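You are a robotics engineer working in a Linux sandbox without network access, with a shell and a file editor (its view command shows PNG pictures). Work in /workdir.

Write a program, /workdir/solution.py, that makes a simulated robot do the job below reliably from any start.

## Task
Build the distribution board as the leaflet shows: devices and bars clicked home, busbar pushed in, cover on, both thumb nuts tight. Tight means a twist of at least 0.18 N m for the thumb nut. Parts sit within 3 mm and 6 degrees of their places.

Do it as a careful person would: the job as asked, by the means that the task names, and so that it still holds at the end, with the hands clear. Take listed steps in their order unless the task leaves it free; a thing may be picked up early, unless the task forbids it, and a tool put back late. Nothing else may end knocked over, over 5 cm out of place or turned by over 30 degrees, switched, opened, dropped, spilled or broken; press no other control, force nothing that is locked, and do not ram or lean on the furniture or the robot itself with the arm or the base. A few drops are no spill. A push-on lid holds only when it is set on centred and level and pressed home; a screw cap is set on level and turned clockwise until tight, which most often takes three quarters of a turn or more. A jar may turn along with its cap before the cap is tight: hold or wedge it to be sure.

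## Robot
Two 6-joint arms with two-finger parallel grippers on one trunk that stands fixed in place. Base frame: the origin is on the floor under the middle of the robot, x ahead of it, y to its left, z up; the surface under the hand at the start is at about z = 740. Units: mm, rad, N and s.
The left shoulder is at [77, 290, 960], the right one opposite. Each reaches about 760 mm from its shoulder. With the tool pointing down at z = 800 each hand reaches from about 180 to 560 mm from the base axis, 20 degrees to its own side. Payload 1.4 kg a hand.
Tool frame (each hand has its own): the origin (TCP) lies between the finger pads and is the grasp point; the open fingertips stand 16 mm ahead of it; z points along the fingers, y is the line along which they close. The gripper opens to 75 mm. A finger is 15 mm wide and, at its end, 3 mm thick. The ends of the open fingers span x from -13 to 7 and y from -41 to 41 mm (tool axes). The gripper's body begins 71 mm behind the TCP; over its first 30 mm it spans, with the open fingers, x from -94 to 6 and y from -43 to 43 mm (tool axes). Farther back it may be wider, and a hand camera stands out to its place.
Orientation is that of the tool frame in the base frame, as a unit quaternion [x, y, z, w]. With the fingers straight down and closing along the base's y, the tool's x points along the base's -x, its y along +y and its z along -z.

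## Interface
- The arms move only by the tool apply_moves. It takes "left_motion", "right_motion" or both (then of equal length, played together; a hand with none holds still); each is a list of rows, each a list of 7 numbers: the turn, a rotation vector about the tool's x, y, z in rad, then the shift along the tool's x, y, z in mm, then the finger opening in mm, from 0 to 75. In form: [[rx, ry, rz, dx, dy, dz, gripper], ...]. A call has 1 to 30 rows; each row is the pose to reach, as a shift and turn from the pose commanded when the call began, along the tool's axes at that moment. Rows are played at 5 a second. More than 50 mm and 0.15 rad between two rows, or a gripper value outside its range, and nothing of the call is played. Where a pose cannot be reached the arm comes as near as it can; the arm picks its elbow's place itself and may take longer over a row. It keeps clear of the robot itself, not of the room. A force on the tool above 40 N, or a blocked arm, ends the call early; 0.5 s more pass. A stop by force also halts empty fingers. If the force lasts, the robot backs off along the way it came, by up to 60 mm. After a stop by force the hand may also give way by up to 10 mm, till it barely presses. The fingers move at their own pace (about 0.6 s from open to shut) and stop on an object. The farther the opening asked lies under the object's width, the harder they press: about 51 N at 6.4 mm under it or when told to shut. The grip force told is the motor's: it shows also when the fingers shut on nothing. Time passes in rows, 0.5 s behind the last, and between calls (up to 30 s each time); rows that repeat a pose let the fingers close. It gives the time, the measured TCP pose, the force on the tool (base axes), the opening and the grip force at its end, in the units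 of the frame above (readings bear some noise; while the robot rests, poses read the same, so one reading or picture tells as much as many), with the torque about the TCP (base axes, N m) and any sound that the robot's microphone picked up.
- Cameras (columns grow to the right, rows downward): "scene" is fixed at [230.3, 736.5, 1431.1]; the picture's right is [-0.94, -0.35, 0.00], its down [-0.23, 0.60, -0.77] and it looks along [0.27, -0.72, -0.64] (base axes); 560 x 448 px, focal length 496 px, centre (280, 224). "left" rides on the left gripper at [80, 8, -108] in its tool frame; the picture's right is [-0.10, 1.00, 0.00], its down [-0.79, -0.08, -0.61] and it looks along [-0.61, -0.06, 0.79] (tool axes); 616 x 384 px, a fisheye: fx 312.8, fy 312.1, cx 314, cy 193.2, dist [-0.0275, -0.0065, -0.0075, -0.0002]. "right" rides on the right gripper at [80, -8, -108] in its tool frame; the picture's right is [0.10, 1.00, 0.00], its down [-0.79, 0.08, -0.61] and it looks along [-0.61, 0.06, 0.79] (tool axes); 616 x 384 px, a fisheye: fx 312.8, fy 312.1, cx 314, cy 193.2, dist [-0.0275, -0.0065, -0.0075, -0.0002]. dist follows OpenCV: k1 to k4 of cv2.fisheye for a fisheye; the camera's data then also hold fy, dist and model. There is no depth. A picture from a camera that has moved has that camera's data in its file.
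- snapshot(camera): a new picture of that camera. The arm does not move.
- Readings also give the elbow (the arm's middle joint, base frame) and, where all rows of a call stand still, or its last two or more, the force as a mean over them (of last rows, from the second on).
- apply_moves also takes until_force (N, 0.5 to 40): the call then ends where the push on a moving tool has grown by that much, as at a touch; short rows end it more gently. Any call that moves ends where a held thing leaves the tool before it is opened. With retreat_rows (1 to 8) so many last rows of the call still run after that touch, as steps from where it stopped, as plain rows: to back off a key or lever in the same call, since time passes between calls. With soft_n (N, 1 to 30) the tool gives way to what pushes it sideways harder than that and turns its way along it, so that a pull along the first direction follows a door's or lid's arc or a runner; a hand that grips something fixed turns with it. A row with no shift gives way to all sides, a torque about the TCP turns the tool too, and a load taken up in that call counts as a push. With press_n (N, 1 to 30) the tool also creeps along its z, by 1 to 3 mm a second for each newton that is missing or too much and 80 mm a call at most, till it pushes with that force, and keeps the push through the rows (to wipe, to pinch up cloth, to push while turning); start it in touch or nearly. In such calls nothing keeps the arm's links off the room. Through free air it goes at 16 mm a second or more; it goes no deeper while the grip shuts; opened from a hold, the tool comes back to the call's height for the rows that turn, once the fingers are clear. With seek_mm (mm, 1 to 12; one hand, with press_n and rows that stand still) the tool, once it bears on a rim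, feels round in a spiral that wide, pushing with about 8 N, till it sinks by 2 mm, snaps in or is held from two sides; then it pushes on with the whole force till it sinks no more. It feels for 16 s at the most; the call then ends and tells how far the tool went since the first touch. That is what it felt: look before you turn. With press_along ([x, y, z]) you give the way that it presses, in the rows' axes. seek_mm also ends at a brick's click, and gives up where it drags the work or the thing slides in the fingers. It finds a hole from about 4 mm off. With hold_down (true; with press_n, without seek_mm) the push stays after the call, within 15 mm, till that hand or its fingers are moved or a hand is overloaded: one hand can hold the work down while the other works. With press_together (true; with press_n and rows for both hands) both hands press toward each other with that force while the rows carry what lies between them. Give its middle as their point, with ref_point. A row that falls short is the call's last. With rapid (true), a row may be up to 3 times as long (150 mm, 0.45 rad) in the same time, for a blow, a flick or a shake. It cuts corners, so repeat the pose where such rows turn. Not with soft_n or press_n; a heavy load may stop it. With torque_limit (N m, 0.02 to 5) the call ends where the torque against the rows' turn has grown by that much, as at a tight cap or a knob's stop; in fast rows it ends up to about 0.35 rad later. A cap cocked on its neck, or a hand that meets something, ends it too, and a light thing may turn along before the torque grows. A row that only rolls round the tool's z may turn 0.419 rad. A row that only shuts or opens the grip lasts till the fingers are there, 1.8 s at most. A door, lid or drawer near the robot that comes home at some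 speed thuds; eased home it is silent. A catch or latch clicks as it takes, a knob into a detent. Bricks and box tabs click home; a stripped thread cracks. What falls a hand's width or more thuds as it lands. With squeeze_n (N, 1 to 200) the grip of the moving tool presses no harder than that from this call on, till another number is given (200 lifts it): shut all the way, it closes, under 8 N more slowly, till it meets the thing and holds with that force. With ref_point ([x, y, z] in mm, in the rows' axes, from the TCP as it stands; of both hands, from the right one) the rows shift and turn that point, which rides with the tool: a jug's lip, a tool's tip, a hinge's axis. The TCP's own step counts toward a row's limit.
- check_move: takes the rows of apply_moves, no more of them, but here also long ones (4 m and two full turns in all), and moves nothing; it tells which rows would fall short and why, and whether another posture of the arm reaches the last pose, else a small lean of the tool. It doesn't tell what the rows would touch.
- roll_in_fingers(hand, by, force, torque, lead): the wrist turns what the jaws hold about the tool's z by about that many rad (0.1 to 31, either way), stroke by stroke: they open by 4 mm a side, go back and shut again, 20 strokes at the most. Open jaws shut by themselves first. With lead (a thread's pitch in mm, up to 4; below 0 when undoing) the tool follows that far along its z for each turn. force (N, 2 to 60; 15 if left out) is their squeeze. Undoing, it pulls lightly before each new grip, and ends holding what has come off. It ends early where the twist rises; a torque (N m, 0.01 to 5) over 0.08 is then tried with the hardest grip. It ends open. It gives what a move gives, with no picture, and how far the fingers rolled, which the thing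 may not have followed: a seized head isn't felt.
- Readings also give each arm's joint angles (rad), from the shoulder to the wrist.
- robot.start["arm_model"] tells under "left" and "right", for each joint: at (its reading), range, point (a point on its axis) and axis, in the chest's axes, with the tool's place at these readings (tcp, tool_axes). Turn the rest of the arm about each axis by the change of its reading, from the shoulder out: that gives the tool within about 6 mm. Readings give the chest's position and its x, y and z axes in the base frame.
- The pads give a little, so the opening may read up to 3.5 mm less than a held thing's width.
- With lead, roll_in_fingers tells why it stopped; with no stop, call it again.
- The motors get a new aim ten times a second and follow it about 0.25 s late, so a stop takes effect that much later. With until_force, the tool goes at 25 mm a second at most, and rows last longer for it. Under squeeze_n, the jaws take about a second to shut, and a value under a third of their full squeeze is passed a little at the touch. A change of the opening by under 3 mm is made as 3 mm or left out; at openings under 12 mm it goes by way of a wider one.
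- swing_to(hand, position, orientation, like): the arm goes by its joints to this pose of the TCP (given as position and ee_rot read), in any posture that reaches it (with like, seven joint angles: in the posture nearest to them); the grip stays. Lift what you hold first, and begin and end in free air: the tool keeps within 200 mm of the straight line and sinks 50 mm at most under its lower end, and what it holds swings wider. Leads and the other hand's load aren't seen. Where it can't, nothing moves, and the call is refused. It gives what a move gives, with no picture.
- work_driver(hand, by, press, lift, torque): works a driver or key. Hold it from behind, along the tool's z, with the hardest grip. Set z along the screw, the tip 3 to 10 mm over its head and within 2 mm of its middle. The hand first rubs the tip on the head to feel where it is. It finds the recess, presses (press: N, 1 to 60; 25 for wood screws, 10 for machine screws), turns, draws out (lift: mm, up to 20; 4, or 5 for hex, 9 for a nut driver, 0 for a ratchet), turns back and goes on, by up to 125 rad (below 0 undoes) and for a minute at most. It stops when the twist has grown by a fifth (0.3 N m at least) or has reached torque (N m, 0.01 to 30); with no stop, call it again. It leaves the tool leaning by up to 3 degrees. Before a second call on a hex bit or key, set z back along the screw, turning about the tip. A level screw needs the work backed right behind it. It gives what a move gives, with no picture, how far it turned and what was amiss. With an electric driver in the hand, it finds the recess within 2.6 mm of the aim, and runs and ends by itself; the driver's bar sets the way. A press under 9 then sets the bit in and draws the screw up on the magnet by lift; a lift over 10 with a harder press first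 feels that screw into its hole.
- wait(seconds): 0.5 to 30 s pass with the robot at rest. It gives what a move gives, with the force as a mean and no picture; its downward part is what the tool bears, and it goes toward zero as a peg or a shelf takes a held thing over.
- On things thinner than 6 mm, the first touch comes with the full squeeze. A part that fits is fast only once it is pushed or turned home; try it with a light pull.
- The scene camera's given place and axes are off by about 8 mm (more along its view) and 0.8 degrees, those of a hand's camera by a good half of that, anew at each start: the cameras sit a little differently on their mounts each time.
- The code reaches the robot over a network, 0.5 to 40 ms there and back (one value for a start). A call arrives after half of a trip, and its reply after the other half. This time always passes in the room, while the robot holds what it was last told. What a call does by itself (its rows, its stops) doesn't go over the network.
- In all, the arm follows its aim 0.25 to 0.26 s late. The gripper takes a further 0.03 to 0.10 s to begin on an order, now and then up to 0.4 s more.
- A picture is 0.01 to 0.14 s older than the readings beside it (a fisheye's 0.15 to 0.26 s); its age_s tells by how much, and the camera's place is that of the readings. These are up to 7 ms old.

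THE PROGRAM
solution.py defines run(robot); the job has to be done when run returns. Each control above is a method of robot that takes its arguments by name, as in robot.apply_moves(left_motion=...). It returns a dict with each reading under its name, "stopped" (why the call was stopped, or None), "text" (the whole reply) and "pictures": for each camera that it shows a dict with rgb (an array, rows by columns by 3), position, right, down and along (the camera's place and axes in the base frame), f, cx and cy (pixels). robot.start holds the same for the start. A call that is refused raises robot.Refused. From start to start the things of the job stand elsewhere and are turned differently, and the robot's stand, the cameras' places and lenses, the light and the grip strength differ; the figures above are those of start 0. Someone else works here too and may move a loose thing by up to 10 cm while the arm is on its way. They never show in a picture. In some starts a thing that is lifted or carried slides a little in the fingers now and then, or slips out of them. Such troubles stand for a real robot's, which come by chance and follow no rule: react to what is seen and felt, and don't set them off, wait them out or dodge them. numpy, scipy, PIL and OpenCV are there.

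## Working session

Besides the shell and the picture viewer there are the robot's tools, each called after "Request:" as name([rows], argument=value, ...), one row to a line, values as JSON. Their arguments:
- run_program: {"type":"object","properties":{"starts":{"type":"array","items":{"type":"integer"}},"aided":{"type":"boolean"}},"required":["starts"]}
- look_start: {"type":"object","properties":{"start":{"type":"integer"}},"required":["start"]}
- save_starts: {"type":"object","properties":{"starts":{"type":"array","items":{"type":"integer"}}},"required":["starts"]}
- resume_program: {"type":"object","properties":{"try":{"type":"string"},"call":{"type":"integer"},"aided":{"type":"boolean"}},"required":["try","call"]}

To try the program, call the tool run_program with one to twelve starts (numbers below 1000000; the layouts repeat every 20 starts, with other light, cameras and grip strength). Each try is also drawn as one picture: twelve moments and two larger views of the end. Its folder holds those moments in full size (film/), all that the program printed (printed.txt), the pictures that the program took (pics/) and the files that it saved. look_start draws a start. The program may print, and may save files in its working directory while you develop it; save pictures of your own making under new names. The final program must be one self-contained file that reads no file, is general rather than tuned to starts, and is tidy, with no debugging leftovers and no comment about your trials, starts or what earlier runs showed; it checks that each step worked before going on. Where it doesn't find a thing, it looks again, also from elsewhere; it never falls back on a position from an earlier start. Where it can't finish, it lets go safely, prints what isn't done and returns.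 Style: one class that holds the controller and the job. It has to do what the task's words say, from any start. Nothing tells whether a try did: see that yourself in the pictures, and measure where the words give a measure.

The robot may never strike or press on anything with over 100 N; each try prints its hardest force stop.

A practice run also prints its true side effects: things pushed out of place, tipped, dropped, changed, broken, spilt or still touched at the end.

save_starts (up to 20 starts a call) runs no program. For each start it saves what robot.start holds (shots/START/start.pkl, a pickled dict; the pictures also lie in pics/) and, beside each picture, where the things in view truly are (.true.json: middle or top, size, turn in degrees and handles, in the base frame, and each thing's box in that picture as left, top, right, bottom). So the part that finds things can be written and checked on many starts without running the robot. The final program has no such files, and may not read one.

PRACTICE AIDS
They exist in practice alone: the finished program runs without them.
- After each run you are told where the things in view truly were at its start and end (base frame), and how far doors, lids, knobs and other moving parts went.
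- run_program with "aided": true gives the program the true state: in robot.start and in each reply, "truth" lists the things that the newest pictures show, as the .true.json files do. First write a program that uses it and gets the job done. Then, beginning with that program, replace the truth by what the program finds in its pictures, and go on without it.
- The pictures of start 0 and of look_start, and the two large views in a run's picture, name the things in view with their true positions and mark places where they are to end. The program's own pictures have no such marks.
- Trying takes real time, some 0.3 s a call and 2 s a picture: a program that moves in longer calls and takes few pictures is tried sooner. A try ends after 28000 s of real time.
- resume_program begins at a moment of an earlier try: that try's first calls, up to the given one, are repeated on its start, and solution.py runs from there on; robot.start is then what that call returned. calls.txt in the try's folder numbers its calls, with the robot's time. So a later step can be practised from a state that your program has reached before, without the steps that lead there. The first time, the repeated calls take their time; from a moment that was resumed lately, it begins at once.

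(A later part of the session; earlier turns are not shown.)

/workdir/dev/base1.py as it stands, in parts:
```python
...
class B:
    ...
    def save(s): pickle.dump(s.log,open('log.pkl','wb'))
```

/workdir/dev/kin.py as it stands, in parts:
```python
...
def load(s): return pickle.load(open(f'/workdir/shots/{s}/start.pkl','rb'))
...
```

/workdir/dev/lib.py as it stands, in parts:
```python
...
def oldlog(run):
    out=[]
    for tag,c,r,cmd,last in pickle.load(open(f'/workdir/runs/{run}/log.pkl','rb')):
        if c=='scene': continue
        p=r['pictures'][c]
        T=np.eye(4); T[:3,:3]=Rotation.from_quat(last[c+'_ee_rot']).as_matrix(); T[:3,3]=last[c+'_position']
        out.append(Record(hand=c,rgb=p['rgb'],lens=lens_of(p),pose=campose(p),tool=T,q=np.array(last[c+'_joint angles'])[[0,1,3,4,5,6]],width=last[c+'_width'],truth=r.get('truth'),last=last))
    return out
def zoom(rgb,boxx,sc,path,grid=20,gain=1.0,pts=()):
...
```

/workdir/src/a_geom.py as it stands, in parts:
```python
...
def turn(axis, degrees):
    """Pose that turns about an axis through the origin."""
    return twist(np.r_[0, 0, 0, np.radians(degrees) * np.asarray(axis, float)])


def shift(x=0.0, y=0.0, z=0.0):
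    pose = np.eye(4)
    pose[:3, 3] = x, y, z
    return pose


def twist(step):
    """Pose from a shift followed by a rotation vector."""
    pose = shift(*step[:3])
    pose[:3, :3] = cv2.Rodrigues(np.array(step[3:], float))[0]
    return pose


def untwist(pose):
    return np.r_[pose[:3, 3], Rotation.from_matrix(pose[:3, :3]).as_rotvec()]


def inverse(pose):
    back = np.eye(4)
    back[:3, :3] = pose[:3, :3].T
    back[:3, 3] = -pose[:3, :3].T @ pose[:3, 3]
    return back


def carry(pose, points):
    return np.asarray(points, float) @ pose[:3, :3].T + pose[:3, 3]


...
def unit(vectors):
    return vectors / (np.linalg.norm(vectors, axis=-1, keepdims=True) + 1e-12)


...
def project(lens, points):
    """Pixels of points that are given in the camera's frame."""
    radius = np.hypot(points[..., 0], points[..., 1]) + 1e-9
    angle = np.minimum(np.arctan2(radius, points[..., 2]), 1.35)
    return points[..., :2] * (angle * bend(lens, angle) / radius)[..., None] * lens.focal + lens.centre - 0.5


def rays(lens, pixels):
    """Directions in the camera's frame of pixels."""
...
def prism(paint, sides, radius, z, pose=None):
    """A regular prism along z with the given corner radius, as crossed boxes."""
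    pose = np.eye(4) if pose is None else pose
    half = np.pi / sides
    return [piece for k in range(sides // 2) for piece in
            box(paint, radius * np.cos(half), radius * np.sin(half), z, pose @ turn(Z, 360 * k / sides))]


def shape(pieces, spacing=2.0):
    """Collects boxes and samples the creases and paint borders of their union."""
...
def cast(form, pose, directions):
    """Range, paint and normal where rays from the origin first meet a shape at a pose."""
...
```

View /workdir/tmp/a.png

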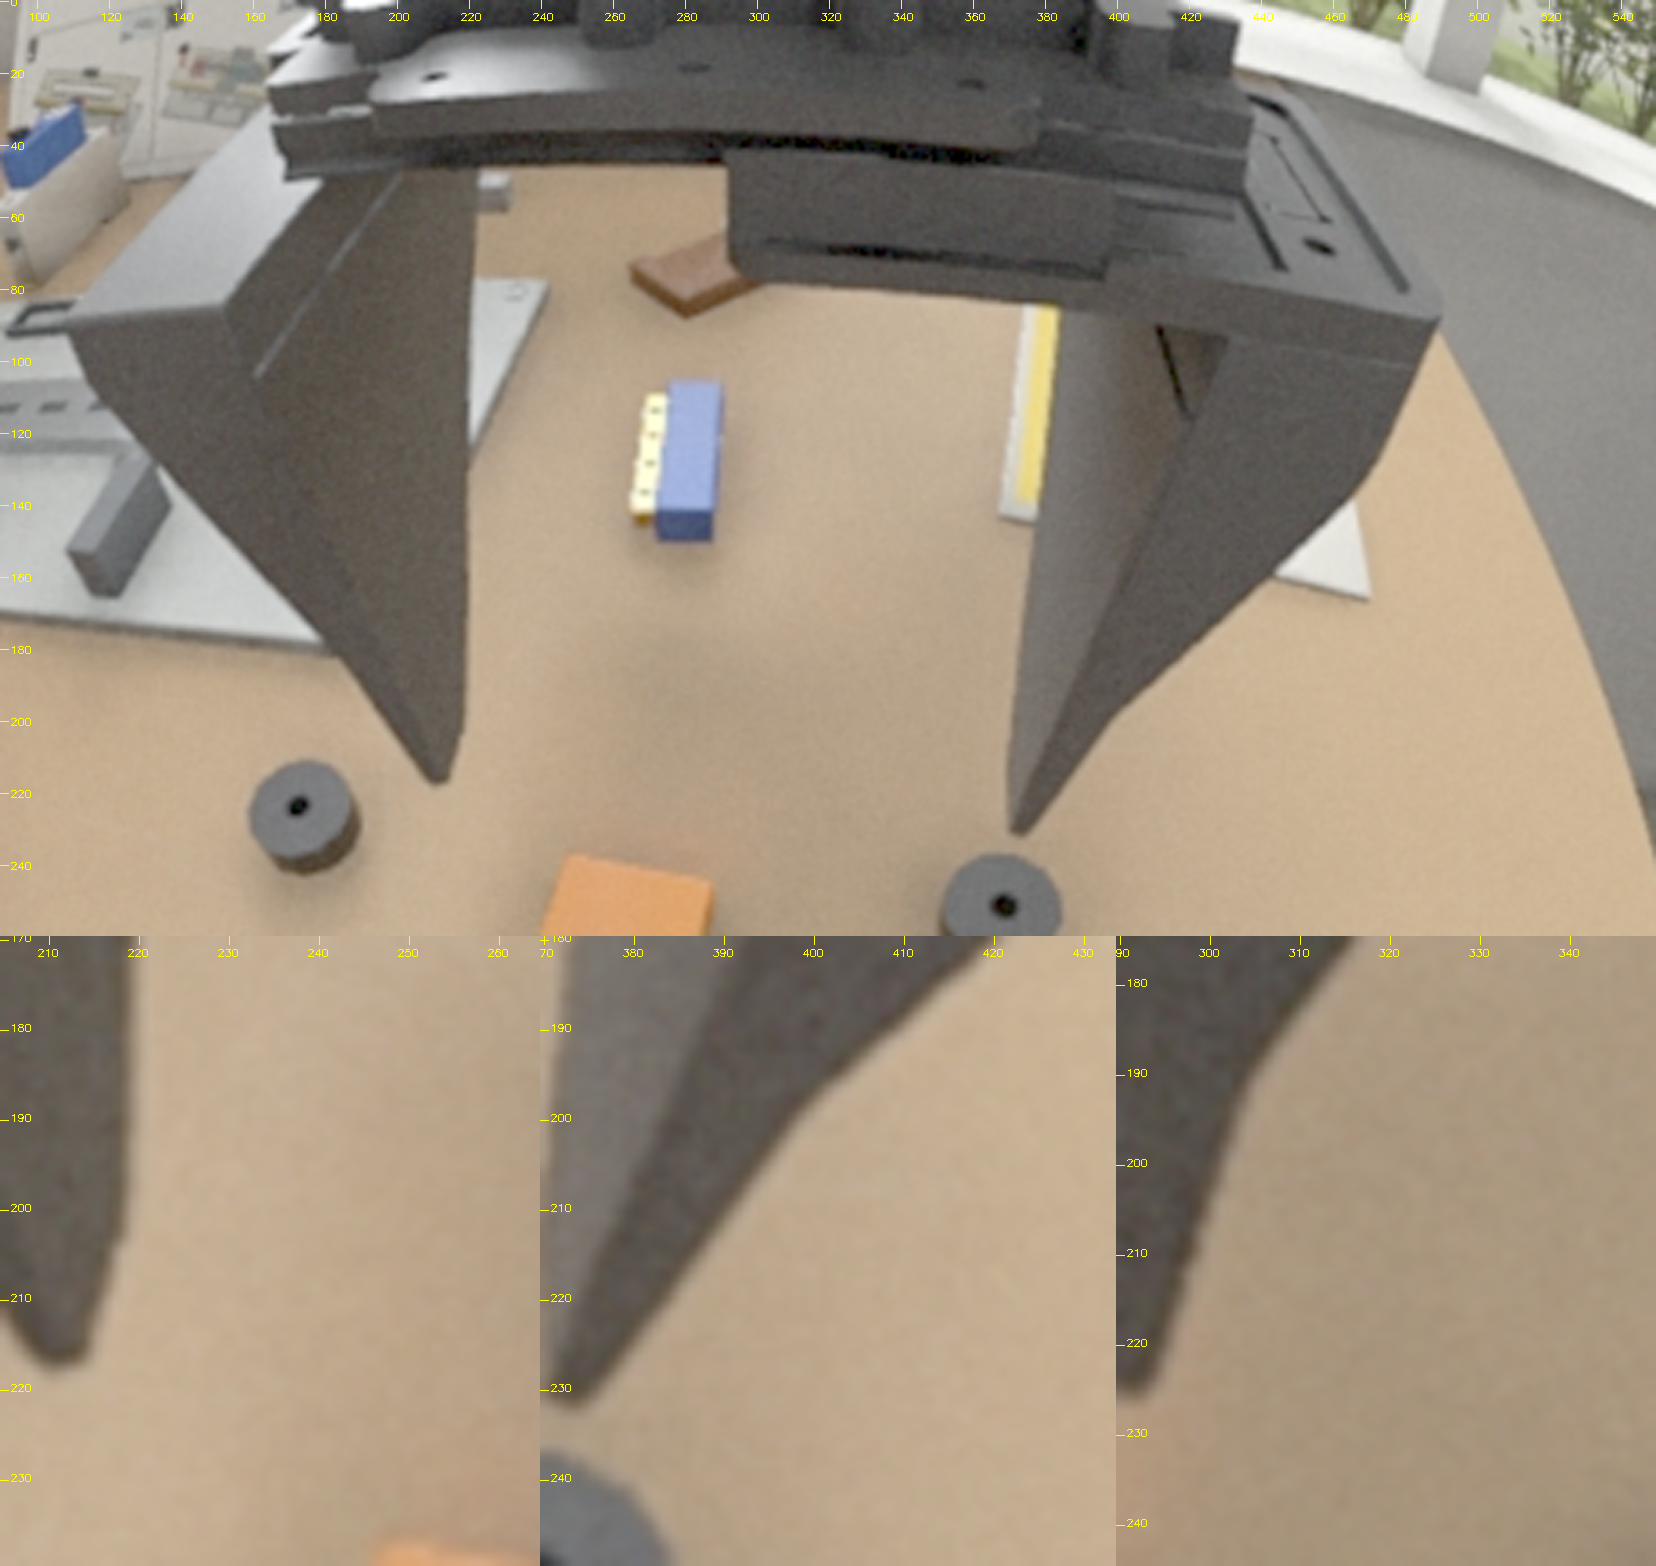

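```bash
cd /workdir/dev; python3 - <<'E'
from lib import *
from scipy.optimize import least_squares
V=[v for v in oldlog('006_start3') if v.hand=='right'][-5:]
v=V[0]; M=inverse(v.tool)@v.pose
def ray(u,w): return M[:3,:3]@rays(v.lens,np.array([615-u,383-w]))
def on(c,uv,ax,val):
    d=ray(*uv); return c+d*(val-c[ax])/d[ax]
def res(c): return np.r_[on(c,(212.0,217.3),0,6.5)[1:]-[37.5,16],on(c,(372.3,231.8),0,6.5)[1:]-[-37.5,16]]
o=least_squares(res,M[:3,3]); c=o.x; print(c,o.fun)
zp=lambda x,y:(x/3.6+90-.5,y/3.6-.5)
print('outer +y',np.array([on(c,p,0,6.5) for p in [(208,216),zp(345,655),zp(90,385),zp(65,322),zp(222,303)]]))
print('outer -y',np.array([on(c,p,0,6.5) for p in [(376,230.5),(398,199.5),zp(1365,480),zp(1425,355),zp(1440,318),zp(1228,335),zp(1090,695),zp(1150,520),zp(738,275),zp(1105,262)]]))
print('inner +y',np.array([on(c,p,1,37.5) for p in [(214,216),(218.3,201),zp(467,600),zp(470,450),zp(472,300),zp(478,175)]]))
print('inner -y',np.array([on(c,p,1,-37.5) for p in [(370.5,225),zp(1010,760),zp(1022,620),zp(1040,480),zp(1057,310)]]))
print('rail',np.array([on(c,p,1,y) for p,y in [(zp(270,92),43),(zp(275,125),43),(zp(287,178),43),(zp(1245,190),-43),(zp(1250,115),-43)]]))
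V=[v for v in oldlog('006_start3') if v.hand=='left']; v=V[0]
T=np.eye(4); T[:3,:3]=Rotation.from_quat(v.last['right_ee_rot']).as_matrix(); T[:3,3]=v.last['right_position']
M=inverse(T)@v.pose; c=M[:3,3]
zp=lambda x,y:(x/2.2+130-.5,y/2.2+60-.5)
print('side',np.array([on(c,zp(*p),1,y) for p,y in [((272,677),39),((245,676),39),((150,600),42),((80,565),50),((12,535),65),((10,497),65),((270,525),65),((100,420),0),((232,420),0),((55,375),0),((478,392),-8),((508,358),-8),((470,320),-8),((445,350),-8),((240,347),-8),((105,182),0),((238,185),0),((75,278),0),((0,302),0),((0,120),0)]]))
E
```

```text
[  79.71  -12.07 -105.22] [-0.   -0.32  0.    0.32]
outer +y [[  6.5   39.35  14.89]
 [  6.5   43.28 -10.44]
 [  6.5   61.28 -50.5 ]
 [  6.5   61.08 -58.34]
 [  6.5   42.02 -58.8 ]]
outer -y [[  6.5  -38.97  14.97]
 [  6.5  -43.08  -9.42]
 [  6.5  -58.53 -47.21]
 [  6.5  -59.06 -61.45]
 [  6.5  -59.06 -65.29]
 [  6.5  -41.29 -59.82]
 [  6.5  -39.75 -13.5 ]
 [  6.5  -39.62 -39.2 ]
 [  6.5   -3.06 -60.79]
 [  6.5  -30.22 -64.76]]
inner +y [[  4.44  37.5   17.67]
 [ -4.37  37.5   17.41]
 [-16.22  37.5    4.71]
 [-28.71  37.5  -11.4 ]
 [-39.42  37.5  -28.46]
 [-48.84  37.5  -42.5 ]]
inner -y [[  0.5  -37.5   20.09]
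 [ -7.82 -37.5   20.04]
 [-22.24 -37.5    7.37]
 [-31.4  -37.5  -10.06]
 [-42.47 -37.5  -29.66]]
rail [[-11.92  43.   -71.43]
 [-11.45  43.   -67.96]
 [-11.32  43.   -61.99]
 [ -2.98 -43.   -68.52]
 [ -6.06 -43.   -74.25]]
side [[  -3.48   39.     13.86]
 [ -15.19   39.     12.82]
 [ -47.33   42.    -31.37]
 [ -70.63   50.    -52.61]
 [ -89.31   65.    -73.11]
 [ -85.5    65.    -88.98]
 [  10.87   65.    -76.14]
 [ -68.28    0.    -97.88]
 [  -8.57    0.    -94.64]
 [ -86.54    0.   -119.29]
 [  97.74   -8.    -94.92]
 [ 111.83   -8.   -108.82]
 [  95.84   -8.   -127.25]
 [  84.25   -8.   -115.23]
 [  -2.5    -8.   -124.26]
 [ -52.09    0.   -199.32]
 [   4.43    0.   -191.89]
 [ -70.13    0.   -160.68]
 [-109.27    0.   -153.52]
 [-101.33    0.   -233.25]]
```

```bash
cd /workdir; cat > src/c_vision.py <<'E'
# ---------------------------------------------------------------- the gripper, in the tool frame

FINGER_FRONT = 6.5
FINGER = np.array([[16, -7, 1.8], [5, -16, 3.5], [-10, -28, 5.7], [-28, -40, 13.6], [-48, -58, 22.4],
                   [-65, -92, 23.5]])  # sections: z, rear x, thickness


def finger_sections(opening, side):
    return np.array([[(x, side * (opening / 2 + y), z) for x in (rear, FINGER_FRONT) for y in (0, thick)]
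                     for z, rear, thick in FINGER])


def gripper_mask(lens, mount, opening):
    """Pixels that show neither the gripper nor the dark rim of the lens."""
    hidden = np.zeros(lens.size[::-1], np.uint8)
    lumps = [[(x, y + d, z) for x in (-90, -40, 0) for d in (0, 11) for z in (-62, -100)] for y in range(-44, 44, 11)]
    lumps.append([(x, y - opening / 2, z) for x in (-12, 7) for y in (-23, 0, 36) for z in (-58, -75)])
    for side in (-1, 1):
        sections = finger_sections(opening, side)
        lumps += [np.vstack(pair) for pair in zip(sections, sections[1:])]
    for lump in lumps:
        pixels = project(lens, carry(inverse(mount), lump))
        cv2.fillConvexPoly(hidden, cv2.convexHull(np.round(pixels).astype(np.int32)), 1)
    rim = np.ones_like(hidden)
    cv2.circle(rim, tuple(int(c) for c in lens.centre), int(lens.focal[0] * 0.985), 0, -1)
    return cv2.dilate(hidden | rim, np.ones((5, 5), np.uint8), borderValue=1) == 0


# ---------------------------------------------------------------- colours and edges


def tones(rgb):
    """Log brightness and two log colour ratios."""
    red, green, blue = np.moveaxis(np.log(np.asarray(rgb, np.float32) + 14), -1, 0)
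    return np.stack([(red + green + blue) / 3, 2 * (red - green), 1.2 * (red + green - 2 * blue) / 2], -1)


PAINT_TONES = tones([COLOURS[name] for name in PAINTS])


def sample(image, pixels):
    pixels = np.asarray(pixels, np.float32)
    flat = pixels.reshape(-1, 2)
    padded = np.vstack([flat, np.zeros((-len(flat) % 1024, 2), np.float32)]).reshape(-1, 1024, 2)
    values = cv2.remap(image, padded, None, cv2.INTER_LINEAR, borderMode=cv2.BORDER_REPLICATE)
    return values.reshape(padded.size // 2, -1)[:len(flat)].reshape(pixels.shape[:-1] + image.shape[2:])


def in_sight(view, pixels):
    column, row = np.round(np.moveaxis(pixels, -1, 0)).astype(int)
    return view.clear[np.clip(row, 0, view.clear.shape[0] - 1), np.clip(column, 0, view.clear.shape[1] - 1)]


def cast_scene(scene, directions):
    """Like cast, for a list of (shape, pose in the camera's frame); rays that miss get the table's paint."""
    count = len(directions)
    reach, paint, normal = np.full(count, np.inf), np.zeros(count, int), np.zeros((count, 3))
    owner = np.full(count, -1)
    for index, (form, pose) in enumerate(scene):
        middle = carry(pose, (form.low + form.high) / 2)
        aimed = np.flatnonzero(np.linalg.norm(np.cross(directions, middle), axis=1)
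                               < np.linalg.norm(form.high - form.low) / 2)
        if len(aimed):
            near, colour, facing = cast(form, pose, directions[aimed])
            first = near < reach[aimed]
            rows = aimed[first]
            reach[rows], paint[rows], normal[rows], owner[rows] = near[first], colour[first], facing[first], index
    return reach, paint, normal, owner


def visible_edges(view, form, pose, others=(), spacing=3.0):
    """The edge samples of a shape that the view should show, with the contrast to expect across them."""
    points = carry(pose, form.points)
    pixels = project(view.lens, points)
    ahead = project(view.lens, points + form.tangents @ pose[:3, :3].T) - pixels
    length = np.linalg.norm(ahead, axis=1)
    across = unit(ahead)[:, ::-1] * (1, -1)
    keep = np.flatnonzero(in_sight(view, pixels) & (length * np.linalg.norm(points, axis=1) > 90))
    offsets = np.array([-2.2, -0.3, 0.3, 2.2])
    cells = np.c_[np.round(pixels[keep] / spacing), form.source[keep]].astype(int)
    keep = keep[np.unique(cells @ np.array([1, 1 << 10, 1 << 20, 1 << 28, 1 << 31]), return_index=True)[1]]
    if not len(keep):
        return Record(index=keep, across=np.zeros((0, 2)), contrast=np.zeros((0, 3)), trust=np.zeros(0))
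    probes = pixels[keep, None] + offsets[:, None] * across[keep, None]
    reach, paint, normal, owner = (v.reshape(len(keep), 4, *v.shape[1:]) for v in
                                   cast_scene([(form, pose), *others], rays(view.lens, probes).reshape(-1, 3)))
    distance = np.linalg.norm(points[keep], axis=1)

    def alike(i, j):
        return (paint[:, i] == paint[:, j]) & ((normal[:, i] * normal[:, j]).sum(1) > 0.7) & (owner[:, i] == owner[:, j])

    close = np.abs(reach[:, 1:3] - distance[:, None]) < 0.012 * distance[:, None] + 0.5
    shown = close.any(1) & (reach[:, 1:3].min(1) > 0.975 * distance - 1) & ~alike(1, 2)
    painted = paint[:, 1] != paint[:, 2]
    wide = np.where(painted, (paint[:, 0] == paint[:, 1]) & (paint[:, 2] == paint[:, 3]), alike(0, 1) & alike(2, 3))
    shown &= wide & in_sight(view, probes).all(1)
    contrast = PAINT_TONES[paint[:, 2]] - PAINT_TONES[paint[:, 1]]
    trust = np.where(np.linalg.norm(contrast, axis=1) > 0.3, 1.0, 0.5)
    return Record(index=keep[shown], across=across[keep[shown]], contrast=contrast[shown], trust=trust[shown])


def edge_strength(step, contrast):
    """How well changes of tone fit the expected contrasts."""
    light, hue = contrast[..., 0], np.linalg.norm(contrast[..., 1:], axis=-1)
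    along = (step[..., 1:] * unit(contrast[..., 1:])).sum(-1)
    bright = np.where(np.abs(light) > 0.6, np.maximum(step[..., 0] * np.sign(light), 0),
                      np.abs(step[..., 0]) * np.where(hue > 0.45, 0.5, 0.8))
    return np.where(hue > 0.45, np.maximum(along + np.minimum(bright, np.maximum(3 * along + 0.1, 0)), 0),
                    bright * np.exp(-np.linalg.norm(step[..., 1:], axis=-1) ** 2 / (0.1 + 2 * hue + bright) ** 2))


def find_edges(view, pixels, across, contrast, reach):
    """Offsets along the normals to the best fitting edges of the picture, and their strengths from 0 to 1."""
    steps = np.arange(-reach - 1.5, reach + 1.6, 0.5)
    line = pixels[:, None] + steps[:, None] * across[:, None]
    along = across[:, None, ::-1] * (1.2, -1.2)
    profile = (sample(view.smooth, line) + sample(view.smooth, line + along) + sample(view.smooth, line - along)) / 3
    tone = tones(profile)
    strength = edge_strength(tone[:, 4:] - tone[:, :-4], contrast[:, None]) * in_sight(view, line[:, 2:-2])
    steps = steps[3:-3]
    peak = (strength[:, 1:-1] >= strength[:, :-2]) & (strength[:, 1:-1] > strength[:, 2:])
    merit = peak * strength[:, 1:-1] / (strength[:, 1:-1] + 0.25) * np.exp(-0.5 * (steps / reach) ** 2)
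    best, rows = merit.argmax(1), np.arange(len(pixels))
    found = strength[rows, best + 1] * (merit[rows, best] > 0)
    # The place of the edge is taken from the plain colours, where blur is symmetric.
    change = profile[:, 4:] - profile[:, :-4]
    slope = np.maximum((change * unit(change[rows, best + 1])[:, None]).sum(-1), 0)
    window = np.clip(best[:, None] + 1 + np.arange(-3, 4), 0, slope.shape[1] - 1)
    weight = slope[rows[:, None], window]
    weight = np.maximum(weight - 0.5 * weight.max(1, keepdims=True), 0) + 1e-6
    offset = (weight * (window - 1)).sum(1) / weight.sum(1) * 0.5 + steps[0]
    return offset, found ** 2 / (found ** 2 + 0.08 ** 2)


def pixel_slopes(lens, points, across):
    """Change of the pixels along their normals per shift (mm) and turn (rad) of points in the camera's frame."""
    here = project(lens, points)
    slide = np.stack([((project(lens, points + 0.05 * axis) - here) * across).sum(1) / 0.05 for axis in (X, Y, Z)], 1)
    return np.c_[slide, np.cross(points, slide)]


def adjoint(pose):
    """Turns a small shift and turn in a pose's own frame into one in the outer frame."""
    matrix = np.kron(np.eye(2), pose[:3, :3])
    matrix[:3, 3:] = np.cross(pose[:3, 3], pose[:3, :3].T).T
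    return matrix


def edge_terms(view, form, pose, edges, reach):
    """Slopes (per step in the shape's own frame), offsets and weights that pull a shape onto the picture's edges."""
    if len(edges.index) < 3:
        return np.zeros((0, 6)), np.zeros(0), np.zeros(0)
    points = carry(pose, form.points[edges.index])
    offset, strength = find_edges(view, project(view.lens, points), edges.across, edges.contrast, reach)
    return pixel_slopes(view.lens, points, edges.across) @ adjoint(pose), offset, strength * edges.trust


def robust(miss, scale):
    return 1 / (1 + (miss / scale) ** 2) ** 2
E
cat >> dev/lib.py <<'E'
def prep(v,mount=None):
    v.smooth=cv2.GaussianBlur(v.rgb.astype(np.float32),(0,0),0.6)
    v.mount=inverse(v.tool)@v.pose if mount is None else mount
    v.clear=gripper_mask(v.lens,v.mount,v.width)
    if mount is None: v.clear=cv2.erode(v.clear.astype(np.uint8),np.ones((1,1)))>0; dark=cv2.dilate((~v.clear).astype(np.uint8),np.ones((41,41)))>0; v.clear=~dark
    return v
def fit1(v,form,pose,reaches=(12,8,5,3,2,2),others=(),prior=None):
    for r in reaches:
        e=visible_edges(v,form,pose,others)
        J,o,w=edge_terms(v,form,pose,e,r)
        x=np.zeros(6)
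        for k in range(5):
            W=w*robust(J@x-o,max(r/2,0.8)*(1.5 if k<2 else 1))
            x=np.linalg.solve((J.T*W)@J+np.diag([1e-3]*3+[100]*3),(J.T*W)@o)
        pose=pose@twist(x)
    return pose,(W.sum()/max(e.trust.sum(),1e-6),len(W),np.sqrt((W*(J@x-o)**2).sum()/W.sum()))
def overlay(v,items,boxx=None,sc=2,gain=1.2):
    pts=[]
    for i,(form,pose) in enumerate(items):
        e=visible_edges(v,form,pose,items[:i]+items[i+1:])
        P=project(v.lens,carry(pose,form.points[e.index])); pts.append((np.array([615,383])-P,(255,0,255) if i%2==0 else (0,255,255)))
    return zoom(v.rgb[::-1,::-1],boxx or (0,0,616,384),sc,None,grid=0,gain=gain,pts=pts)
def grid(ims,cols,path='/workdir/tmp/a.png'):
    h=max(i.shape[0] for i in ims); w=max(i.shape[1] for i in ims)
    W=np.zeros((h*-(-len(ims)//cols),w*cols,3),np.uint8)
    for k,i in enumerate(ims): W[h*(k//cols):h*(k//cols)+i.shape[0],w*(k%cols):w*(k%cols)+i.shape[1]]=i
    Image.fromarray(W).save(path)
E
cd dev; cat > fitboard.py <<'E'
from lib import *
def holder(x0,x1,y0,y1,h,t): return box('black',(x0,x1),(y0,y0+t),(0,h))+box('black',(x0,x1),(y1-t,y1),(0,h))+box('black',(x0,x0+t),(y0,y1),(0,h))+box('black',(x1-t,x1),(y0,y1),(0,h))
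pieces=box('plate',150,84,(-6,0))+box('steel',(-106,118),17,(0,7.5))+box('slate',(-115,-106),25.5,(0,35))+box('slate',(-36,-24),(-78,-40),(0,20))+box('slate',(49,61),(-78,-40),(0,20))
for k in range(8): pieces+=box('slate',(-97+25*k,-83+25*k),3,(7.4,7.6))
pieces+=holder(24,86,53.5,74,4,2.5)+holder(-86,-24,53.5,74,4,2.5)
for s in (-1,1): pieces+=prism('steel',6,8,(0,48),shift(133*s)@turn(Z,30))+box('steel',2.7,2.7,(48,63),shift(133*s))
if __name__=='__main__':
    F=shape(pieces); print(len(F.points))
    V=[prep(v) for v in oldlog('004_start0')]
    C=pickle.load(open('../tmp/C3.pkl','rb'))
    import time; t=time.time()
    P,q=fit1(V[3],F,inverse(C)); print(q,time.time()-t)
    Bw=V[3].pose@P; print(Bw)
    ims=[]
    for i in (0,1,2,3,4,5,6,14):
        v=V[i]; best=None
        for k in range(12):
            d=twist(np.r_[0,0,0,np.random.randn(3)*0.03*(k>0)])
            P,q=fit1(v,F,d@inverse(v.pose)@Bw,(20,12,8,5,3,2,2))
            if best is None or q[0]>best[1][0]: best=P,q
        print(i,np.array(best[1]),untwist(inverse(Bw)@v.pose@best[0])*[1,1,1,57,57,57]); v.B=best[0]
        ims.append(overlay(v,[(F,v.B)],sc=1.4))
    grid(ims[:6],2); pickle.dump({i:v.B for i,v in enumerate(V) if hasattr(v,'B')},open('../tmp/B004.pkl','wb'))
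E
python3 fitboard.py
```

```text
3154
(np.float64(0.6243997285046697), 1066, np.float64(0.3928692089135886)) 0.10891008377075195
[[ -0.04   1.     0.   493.59]
 [ -1.    -0.04  -0.01 -82.73]
 [ -0.01  -0.     1.   750.72]
 [  0.     0.     0.     1.  ]]
0 [   0.59 1084.      0.39] [-0.92 -3.65 -4.16  0.11  0.66  0.74]
1 [  0.71 643.     0.33] [ 1.77  1.45 -1.28 -0.86 -0.08  0.28]
2 [  0.7  772.     0.36] [-4.71 -4.54 -0.16 -0.49  0.46  0.39]
3 [   0.63 1065.      0.39] [ 0. -0. -0. -0.  0.  0.]
4 [   0.59 1034.      0.4 ] [-1.9  -0.96 -2.72  0.38  0.6   0.59]
5 [  0.64 914.     0.37] [-0.67 -4.52 -6.15 -0.15  0.95  1.19]
6 [  0.7  787.     0.34] [ 0.9   2.75  0.71 -0.57  0.09  0.18]
14 [  0.76 327.     0.33] [ 2.23  6.82  3.72 -0.42  0.76  0.23]
```

View /workdir/tmp/a.png

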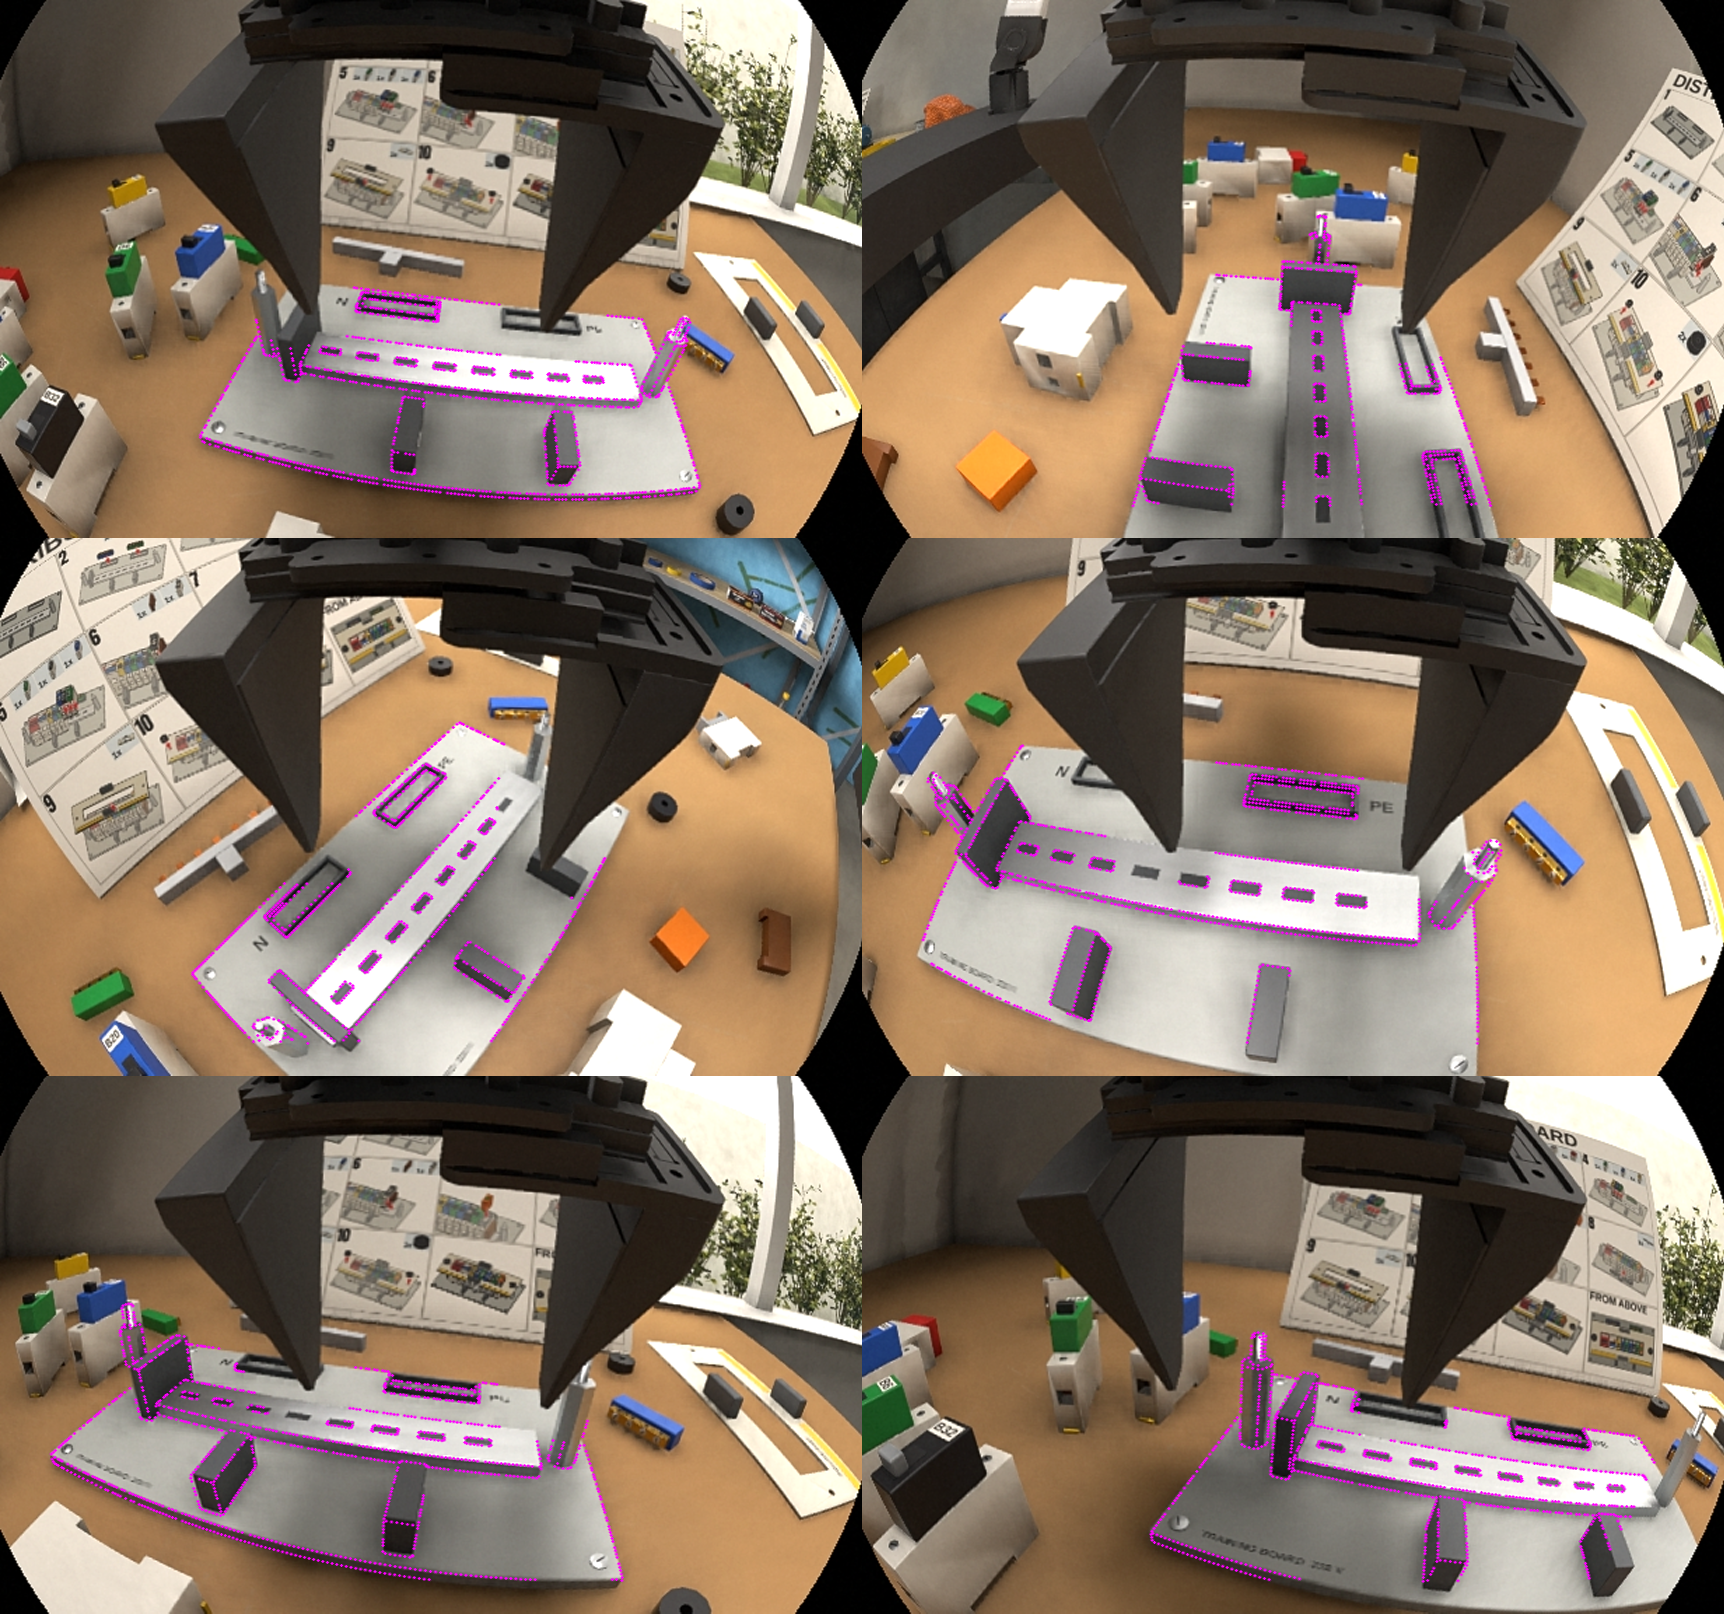

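```bash
cd /workdir/dev; cat >> lib.py <<'E'
def refine(pieces,obs,iters=4,fixed=(),show=True,reach=3,others=None):
    """obs: list of [view,pose]; adjusts box faces. fixed: list of (box,face) held."""
    pieces=[[p[0],p[1].copy(),p[2].copy()] for p in pieces]; nb=len(pieces)*6; n=nb+6*len(obs)
    for it in range(iters):
        F=shape(pieces); Js=[];os_=[];ws=[]
        for k,(v,P) in enumerate(obs):
            e=visible_edges(v,F,P,others[k] if others else ()); J,o,w=edge_terms(v,F,P,e,reach if it<iters-1 else 2)
            if not len(o): continue
            A=np.zeros((len(o),n)); A[:,nb+6*k:nb+6*k+6]=J; s=F.source[e.index]
            for c in (1,2):
                ax=F.axes[s[:,0],:,s[:,c]//2]; A[np.arange(len(o)),s[:,0]*6+s[:,c]]=(J[:,:3]*ax).sum(1)
            Js.append(A);os_.append(o);ws.append(w)
        A=np.vstack(Js);o=np.concatenate(os_);w=np.concatenate(ws); x=np.zeros(n)
        pr=np.r_[np.full(nb,1.5),np.tile([1e-3]*3+[10]*3,len(obs))]
        for b,f in fixed: pr[b*6+f]=1e6
        for k in range(6):
            W=w*robust(A@x-o,2.0 if k<3 else 1.0); H=(A.T*W)@A; x=np.linalg.solve(H+np.diag(pr),(A.T*W)@o)
        for k in range(len(obs)): obs[k][1]=obs[k][1]@twist(x[nb+6*k:nb+6*k+6])
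        for b,p in enumerate(pieces):
            d=x[b*6:b*6+6].reshape(3,2); p[1]=p[1]@shift(*d.mean(1)); p[2]=np.maximum(p[2]+(d[:,1]-d[:,0])/2,0.05)
    print('rms',np.sqrt((W*(A@x-o)**2).sum()/W.sum()),'inl',W.sum()/len(W))
    if show:
        info=np.diag(H)[:nb].reshape(-1,6)
        for b,p in enumerate(pieces):
            c=p[1][:3,:3].T@p[1][:3,3]; r=np.c_[c-p[2],c+p[2]].ravel()
            if info[b].max()>8: print(b,p[0],' '.join(f"{a:7.1f}" if i>8 else '      ?' for a,i in zip(r,info[b])))
    return pieces
E
cat > fb2.py <<'E'
from fitboard import *
V=[prep(v) for v in oldlog('004_start0')]; B=pickle.load(open('../tmp/B004.pkl','rb'))
F=shape(pieces)
obs=[[V[i],B[i]] for i in B]
Bw=V[3].pose@B[3]
for i in (17,):
    v=V[i]
for run,c in (('005_start2',(512,-40)),):
    pass
refine(pieces,obs,fixed=[(0,0),(0,1),(0,5)])
g=lambda i,b,sc:zoom(255*(V[i].rgb[::-1,::-1]/255.)**0.8,b,sc,None,grid=0)
grid([g(15,(200,200,400,370),3),g(16,(215,180,415,370),2.7),g(11,(200,205,400,375),3),g(12,(210,210,410,380),3),g(9,(220,220,380,340),3.75),g(14,(215,230,375,350),3.75),g(13,(250,245,350,320),6),g(18,(220,195,380,345),3.4),g(17,(230,200,370,350),3.4)],3)
E
python3 fb2.py
```

```text
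rms 0.23141433527494748 inl 0.644400774282477
0 plate  -150.0   150.0   -84.9    84.5    -6.9    -0.0
1 steel  -104.7   118.1   -17.4    17.3     0.4     7.5
2 slate  -114.2  -104.7   -25.6    25.7     1.0    35.7
3 slate   -34.8   -23.0   -78.1   -39.9     0.8    21.0
4 slate    49.3    61.1   -78.1   -40.0     0.9    21.0
5 slate   -97.2   -83.2    -2.9     3.0     7.7       ?
6 slate   -72.1   -58.1    -3.1     2.9     7.8       ?
7 slate   -47.0   -33.0    -3.0     2.9     7.8       ?
8 slate   -21.9    -7.9    -3.1     2.8     7.8       ?
9 slate     3.2    17.2    -3.1     2.8     7.9       ?
10 slate    28.3    42.3    -3.1     2.8     7.9       ?
11 slate    53.3    67.3    -3.2     2.7     7.9       ?
12 slate    78.3    92.3    -3.2     2.7     8.0       ?
13 black       ?    86.5    53.6    56.7     0.9     4.2
14 black       ?       ?    71.2    74.2     0.8     4.5
15 black    24.4       ?       ?       ?       ?     5.8
16 black    83.5    86.3       ?    73.8     0.7     5.2
17 black       ?       ?    53.7    56.4     0.9     3.9
18 black       ?       ?    71.3    74.2     0.8     4.0
19 black   -86.4       ?       ?       ?       ?       ?
20 black   -26.9   -23.7       ?       ?     0.6       ?
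21 steel  -122.4  -107.3       ?       ?       ?       ?
22 steel    -6.2     6.1       ?       ?       ?       ?
23 steel   107.4   121.2    62.6    71.1       ?    49.6
24 steel  -135.2       ?    -1.3     1.2       ?       ?
25 steel       ?       ?   -70.5       ?       ?       ?
26 steel    -6.8       ?       ?  -128.4       ?       ?
27 steel  -122.0       ?       ?       ?       ?       ?
28 steel   130.6   135.1    -1.8       ?       ?       ?
```

View /workdir/tmp/a.png

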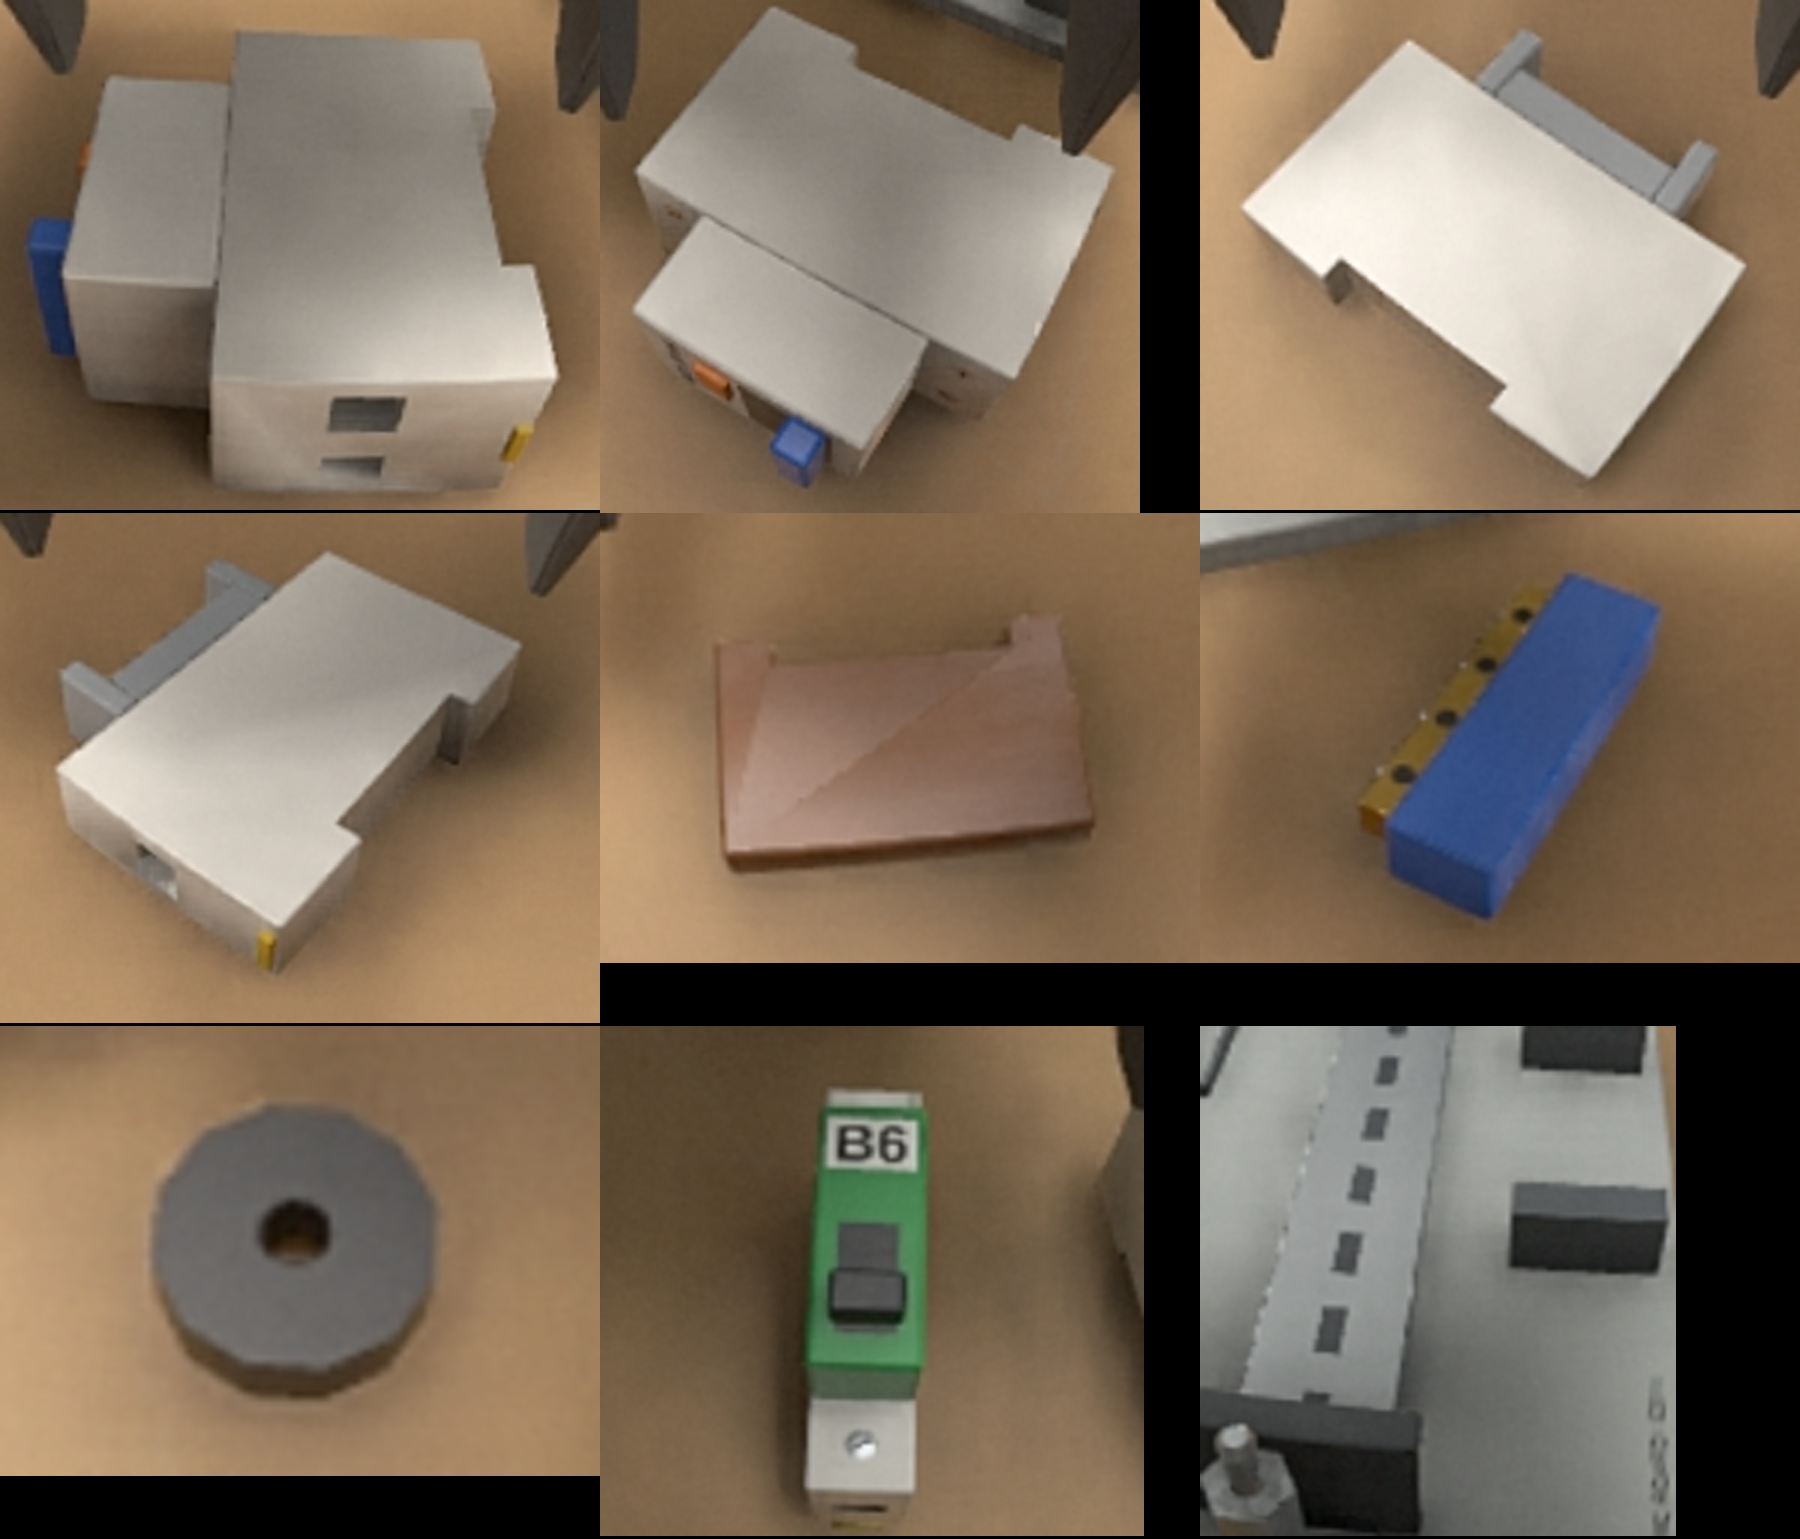

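```bash
cd /workdir
cd dev; python3 - <<'E'
from lib import *
ims=[]
def near(runs,name,n,sc=4.0,half=(75,55)):
    L=[]
    for r in runs:
        for v in oldlog(r):
            for t in v.truth or []:
                if t['name']==name and 'box' in t:
                    b=t['box']; 
                    if b[0]>5 and b[1]>5 and b[3]<190: L.append(((b[2]-b[0])*(b[3]-b[1]),b,v))
    L.sort(key=lambda a:-a[0]); out=[]
    for _,b,v in L[:n]:
        cx,cy=615-(b[0]+b[2])//2,383-(b[1]+b[3])//2
        cx=np.clip(cx,half[0],616-half[0]); cy=np.clip(cy,half[1],384-half[1])
        out.append(zoom(255*(v.rgb[::-1,::-1]/255.)**0.75,(cx-half[0],cy-half[1],cx+half[0],cy+half[1]),sc,None,grid=0))
    return out
runs=[f'005_start{s}' for s in (1,2,3,4,21,9)]
print(oldlog(runs[0])[0].truth[:2])
for r,i,b in (('005_start2',5,(220,270,400,360)),('005_start4',5,(220,270,400,360)),('005_start1',3,(200,270,380,360))):
    ims.append(zoom(255*(oldlog(r)[i].rgb[::-1,::-1]/255.)**0.7,b,3.3,None,grid=0))
for r,i,b in (('005_start9',6,(370,280,490,340)),('005_start2',6,(330,285,450,345)),('005_start3',6,(150,305,330,384))):
    ims.append(zoom(255*(oldlog(r)[i].rgb[::-1,::-1]/255.)**0.7,b,594/(b[2]-b[0]),None,grid=0))
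grid(ims,3)
E
```

```text
[{'name': 'comb busbar', 'centre': [292.0, -39.0, 747.0], 'size': [126.0, 40.0, 14.0], 'yaw': 146.0, 'tilt': 0, 'foot_top_z': [740.0, 754.0]}, {'name': 'board cover', 'centre': [523.0, -412.0, 751.0], 'size': [294.0, 116.0, 23.0], 'yaw': -160.0, 'tilt': 0, 'foot_top_z': [740.0, 763.0]}]
```

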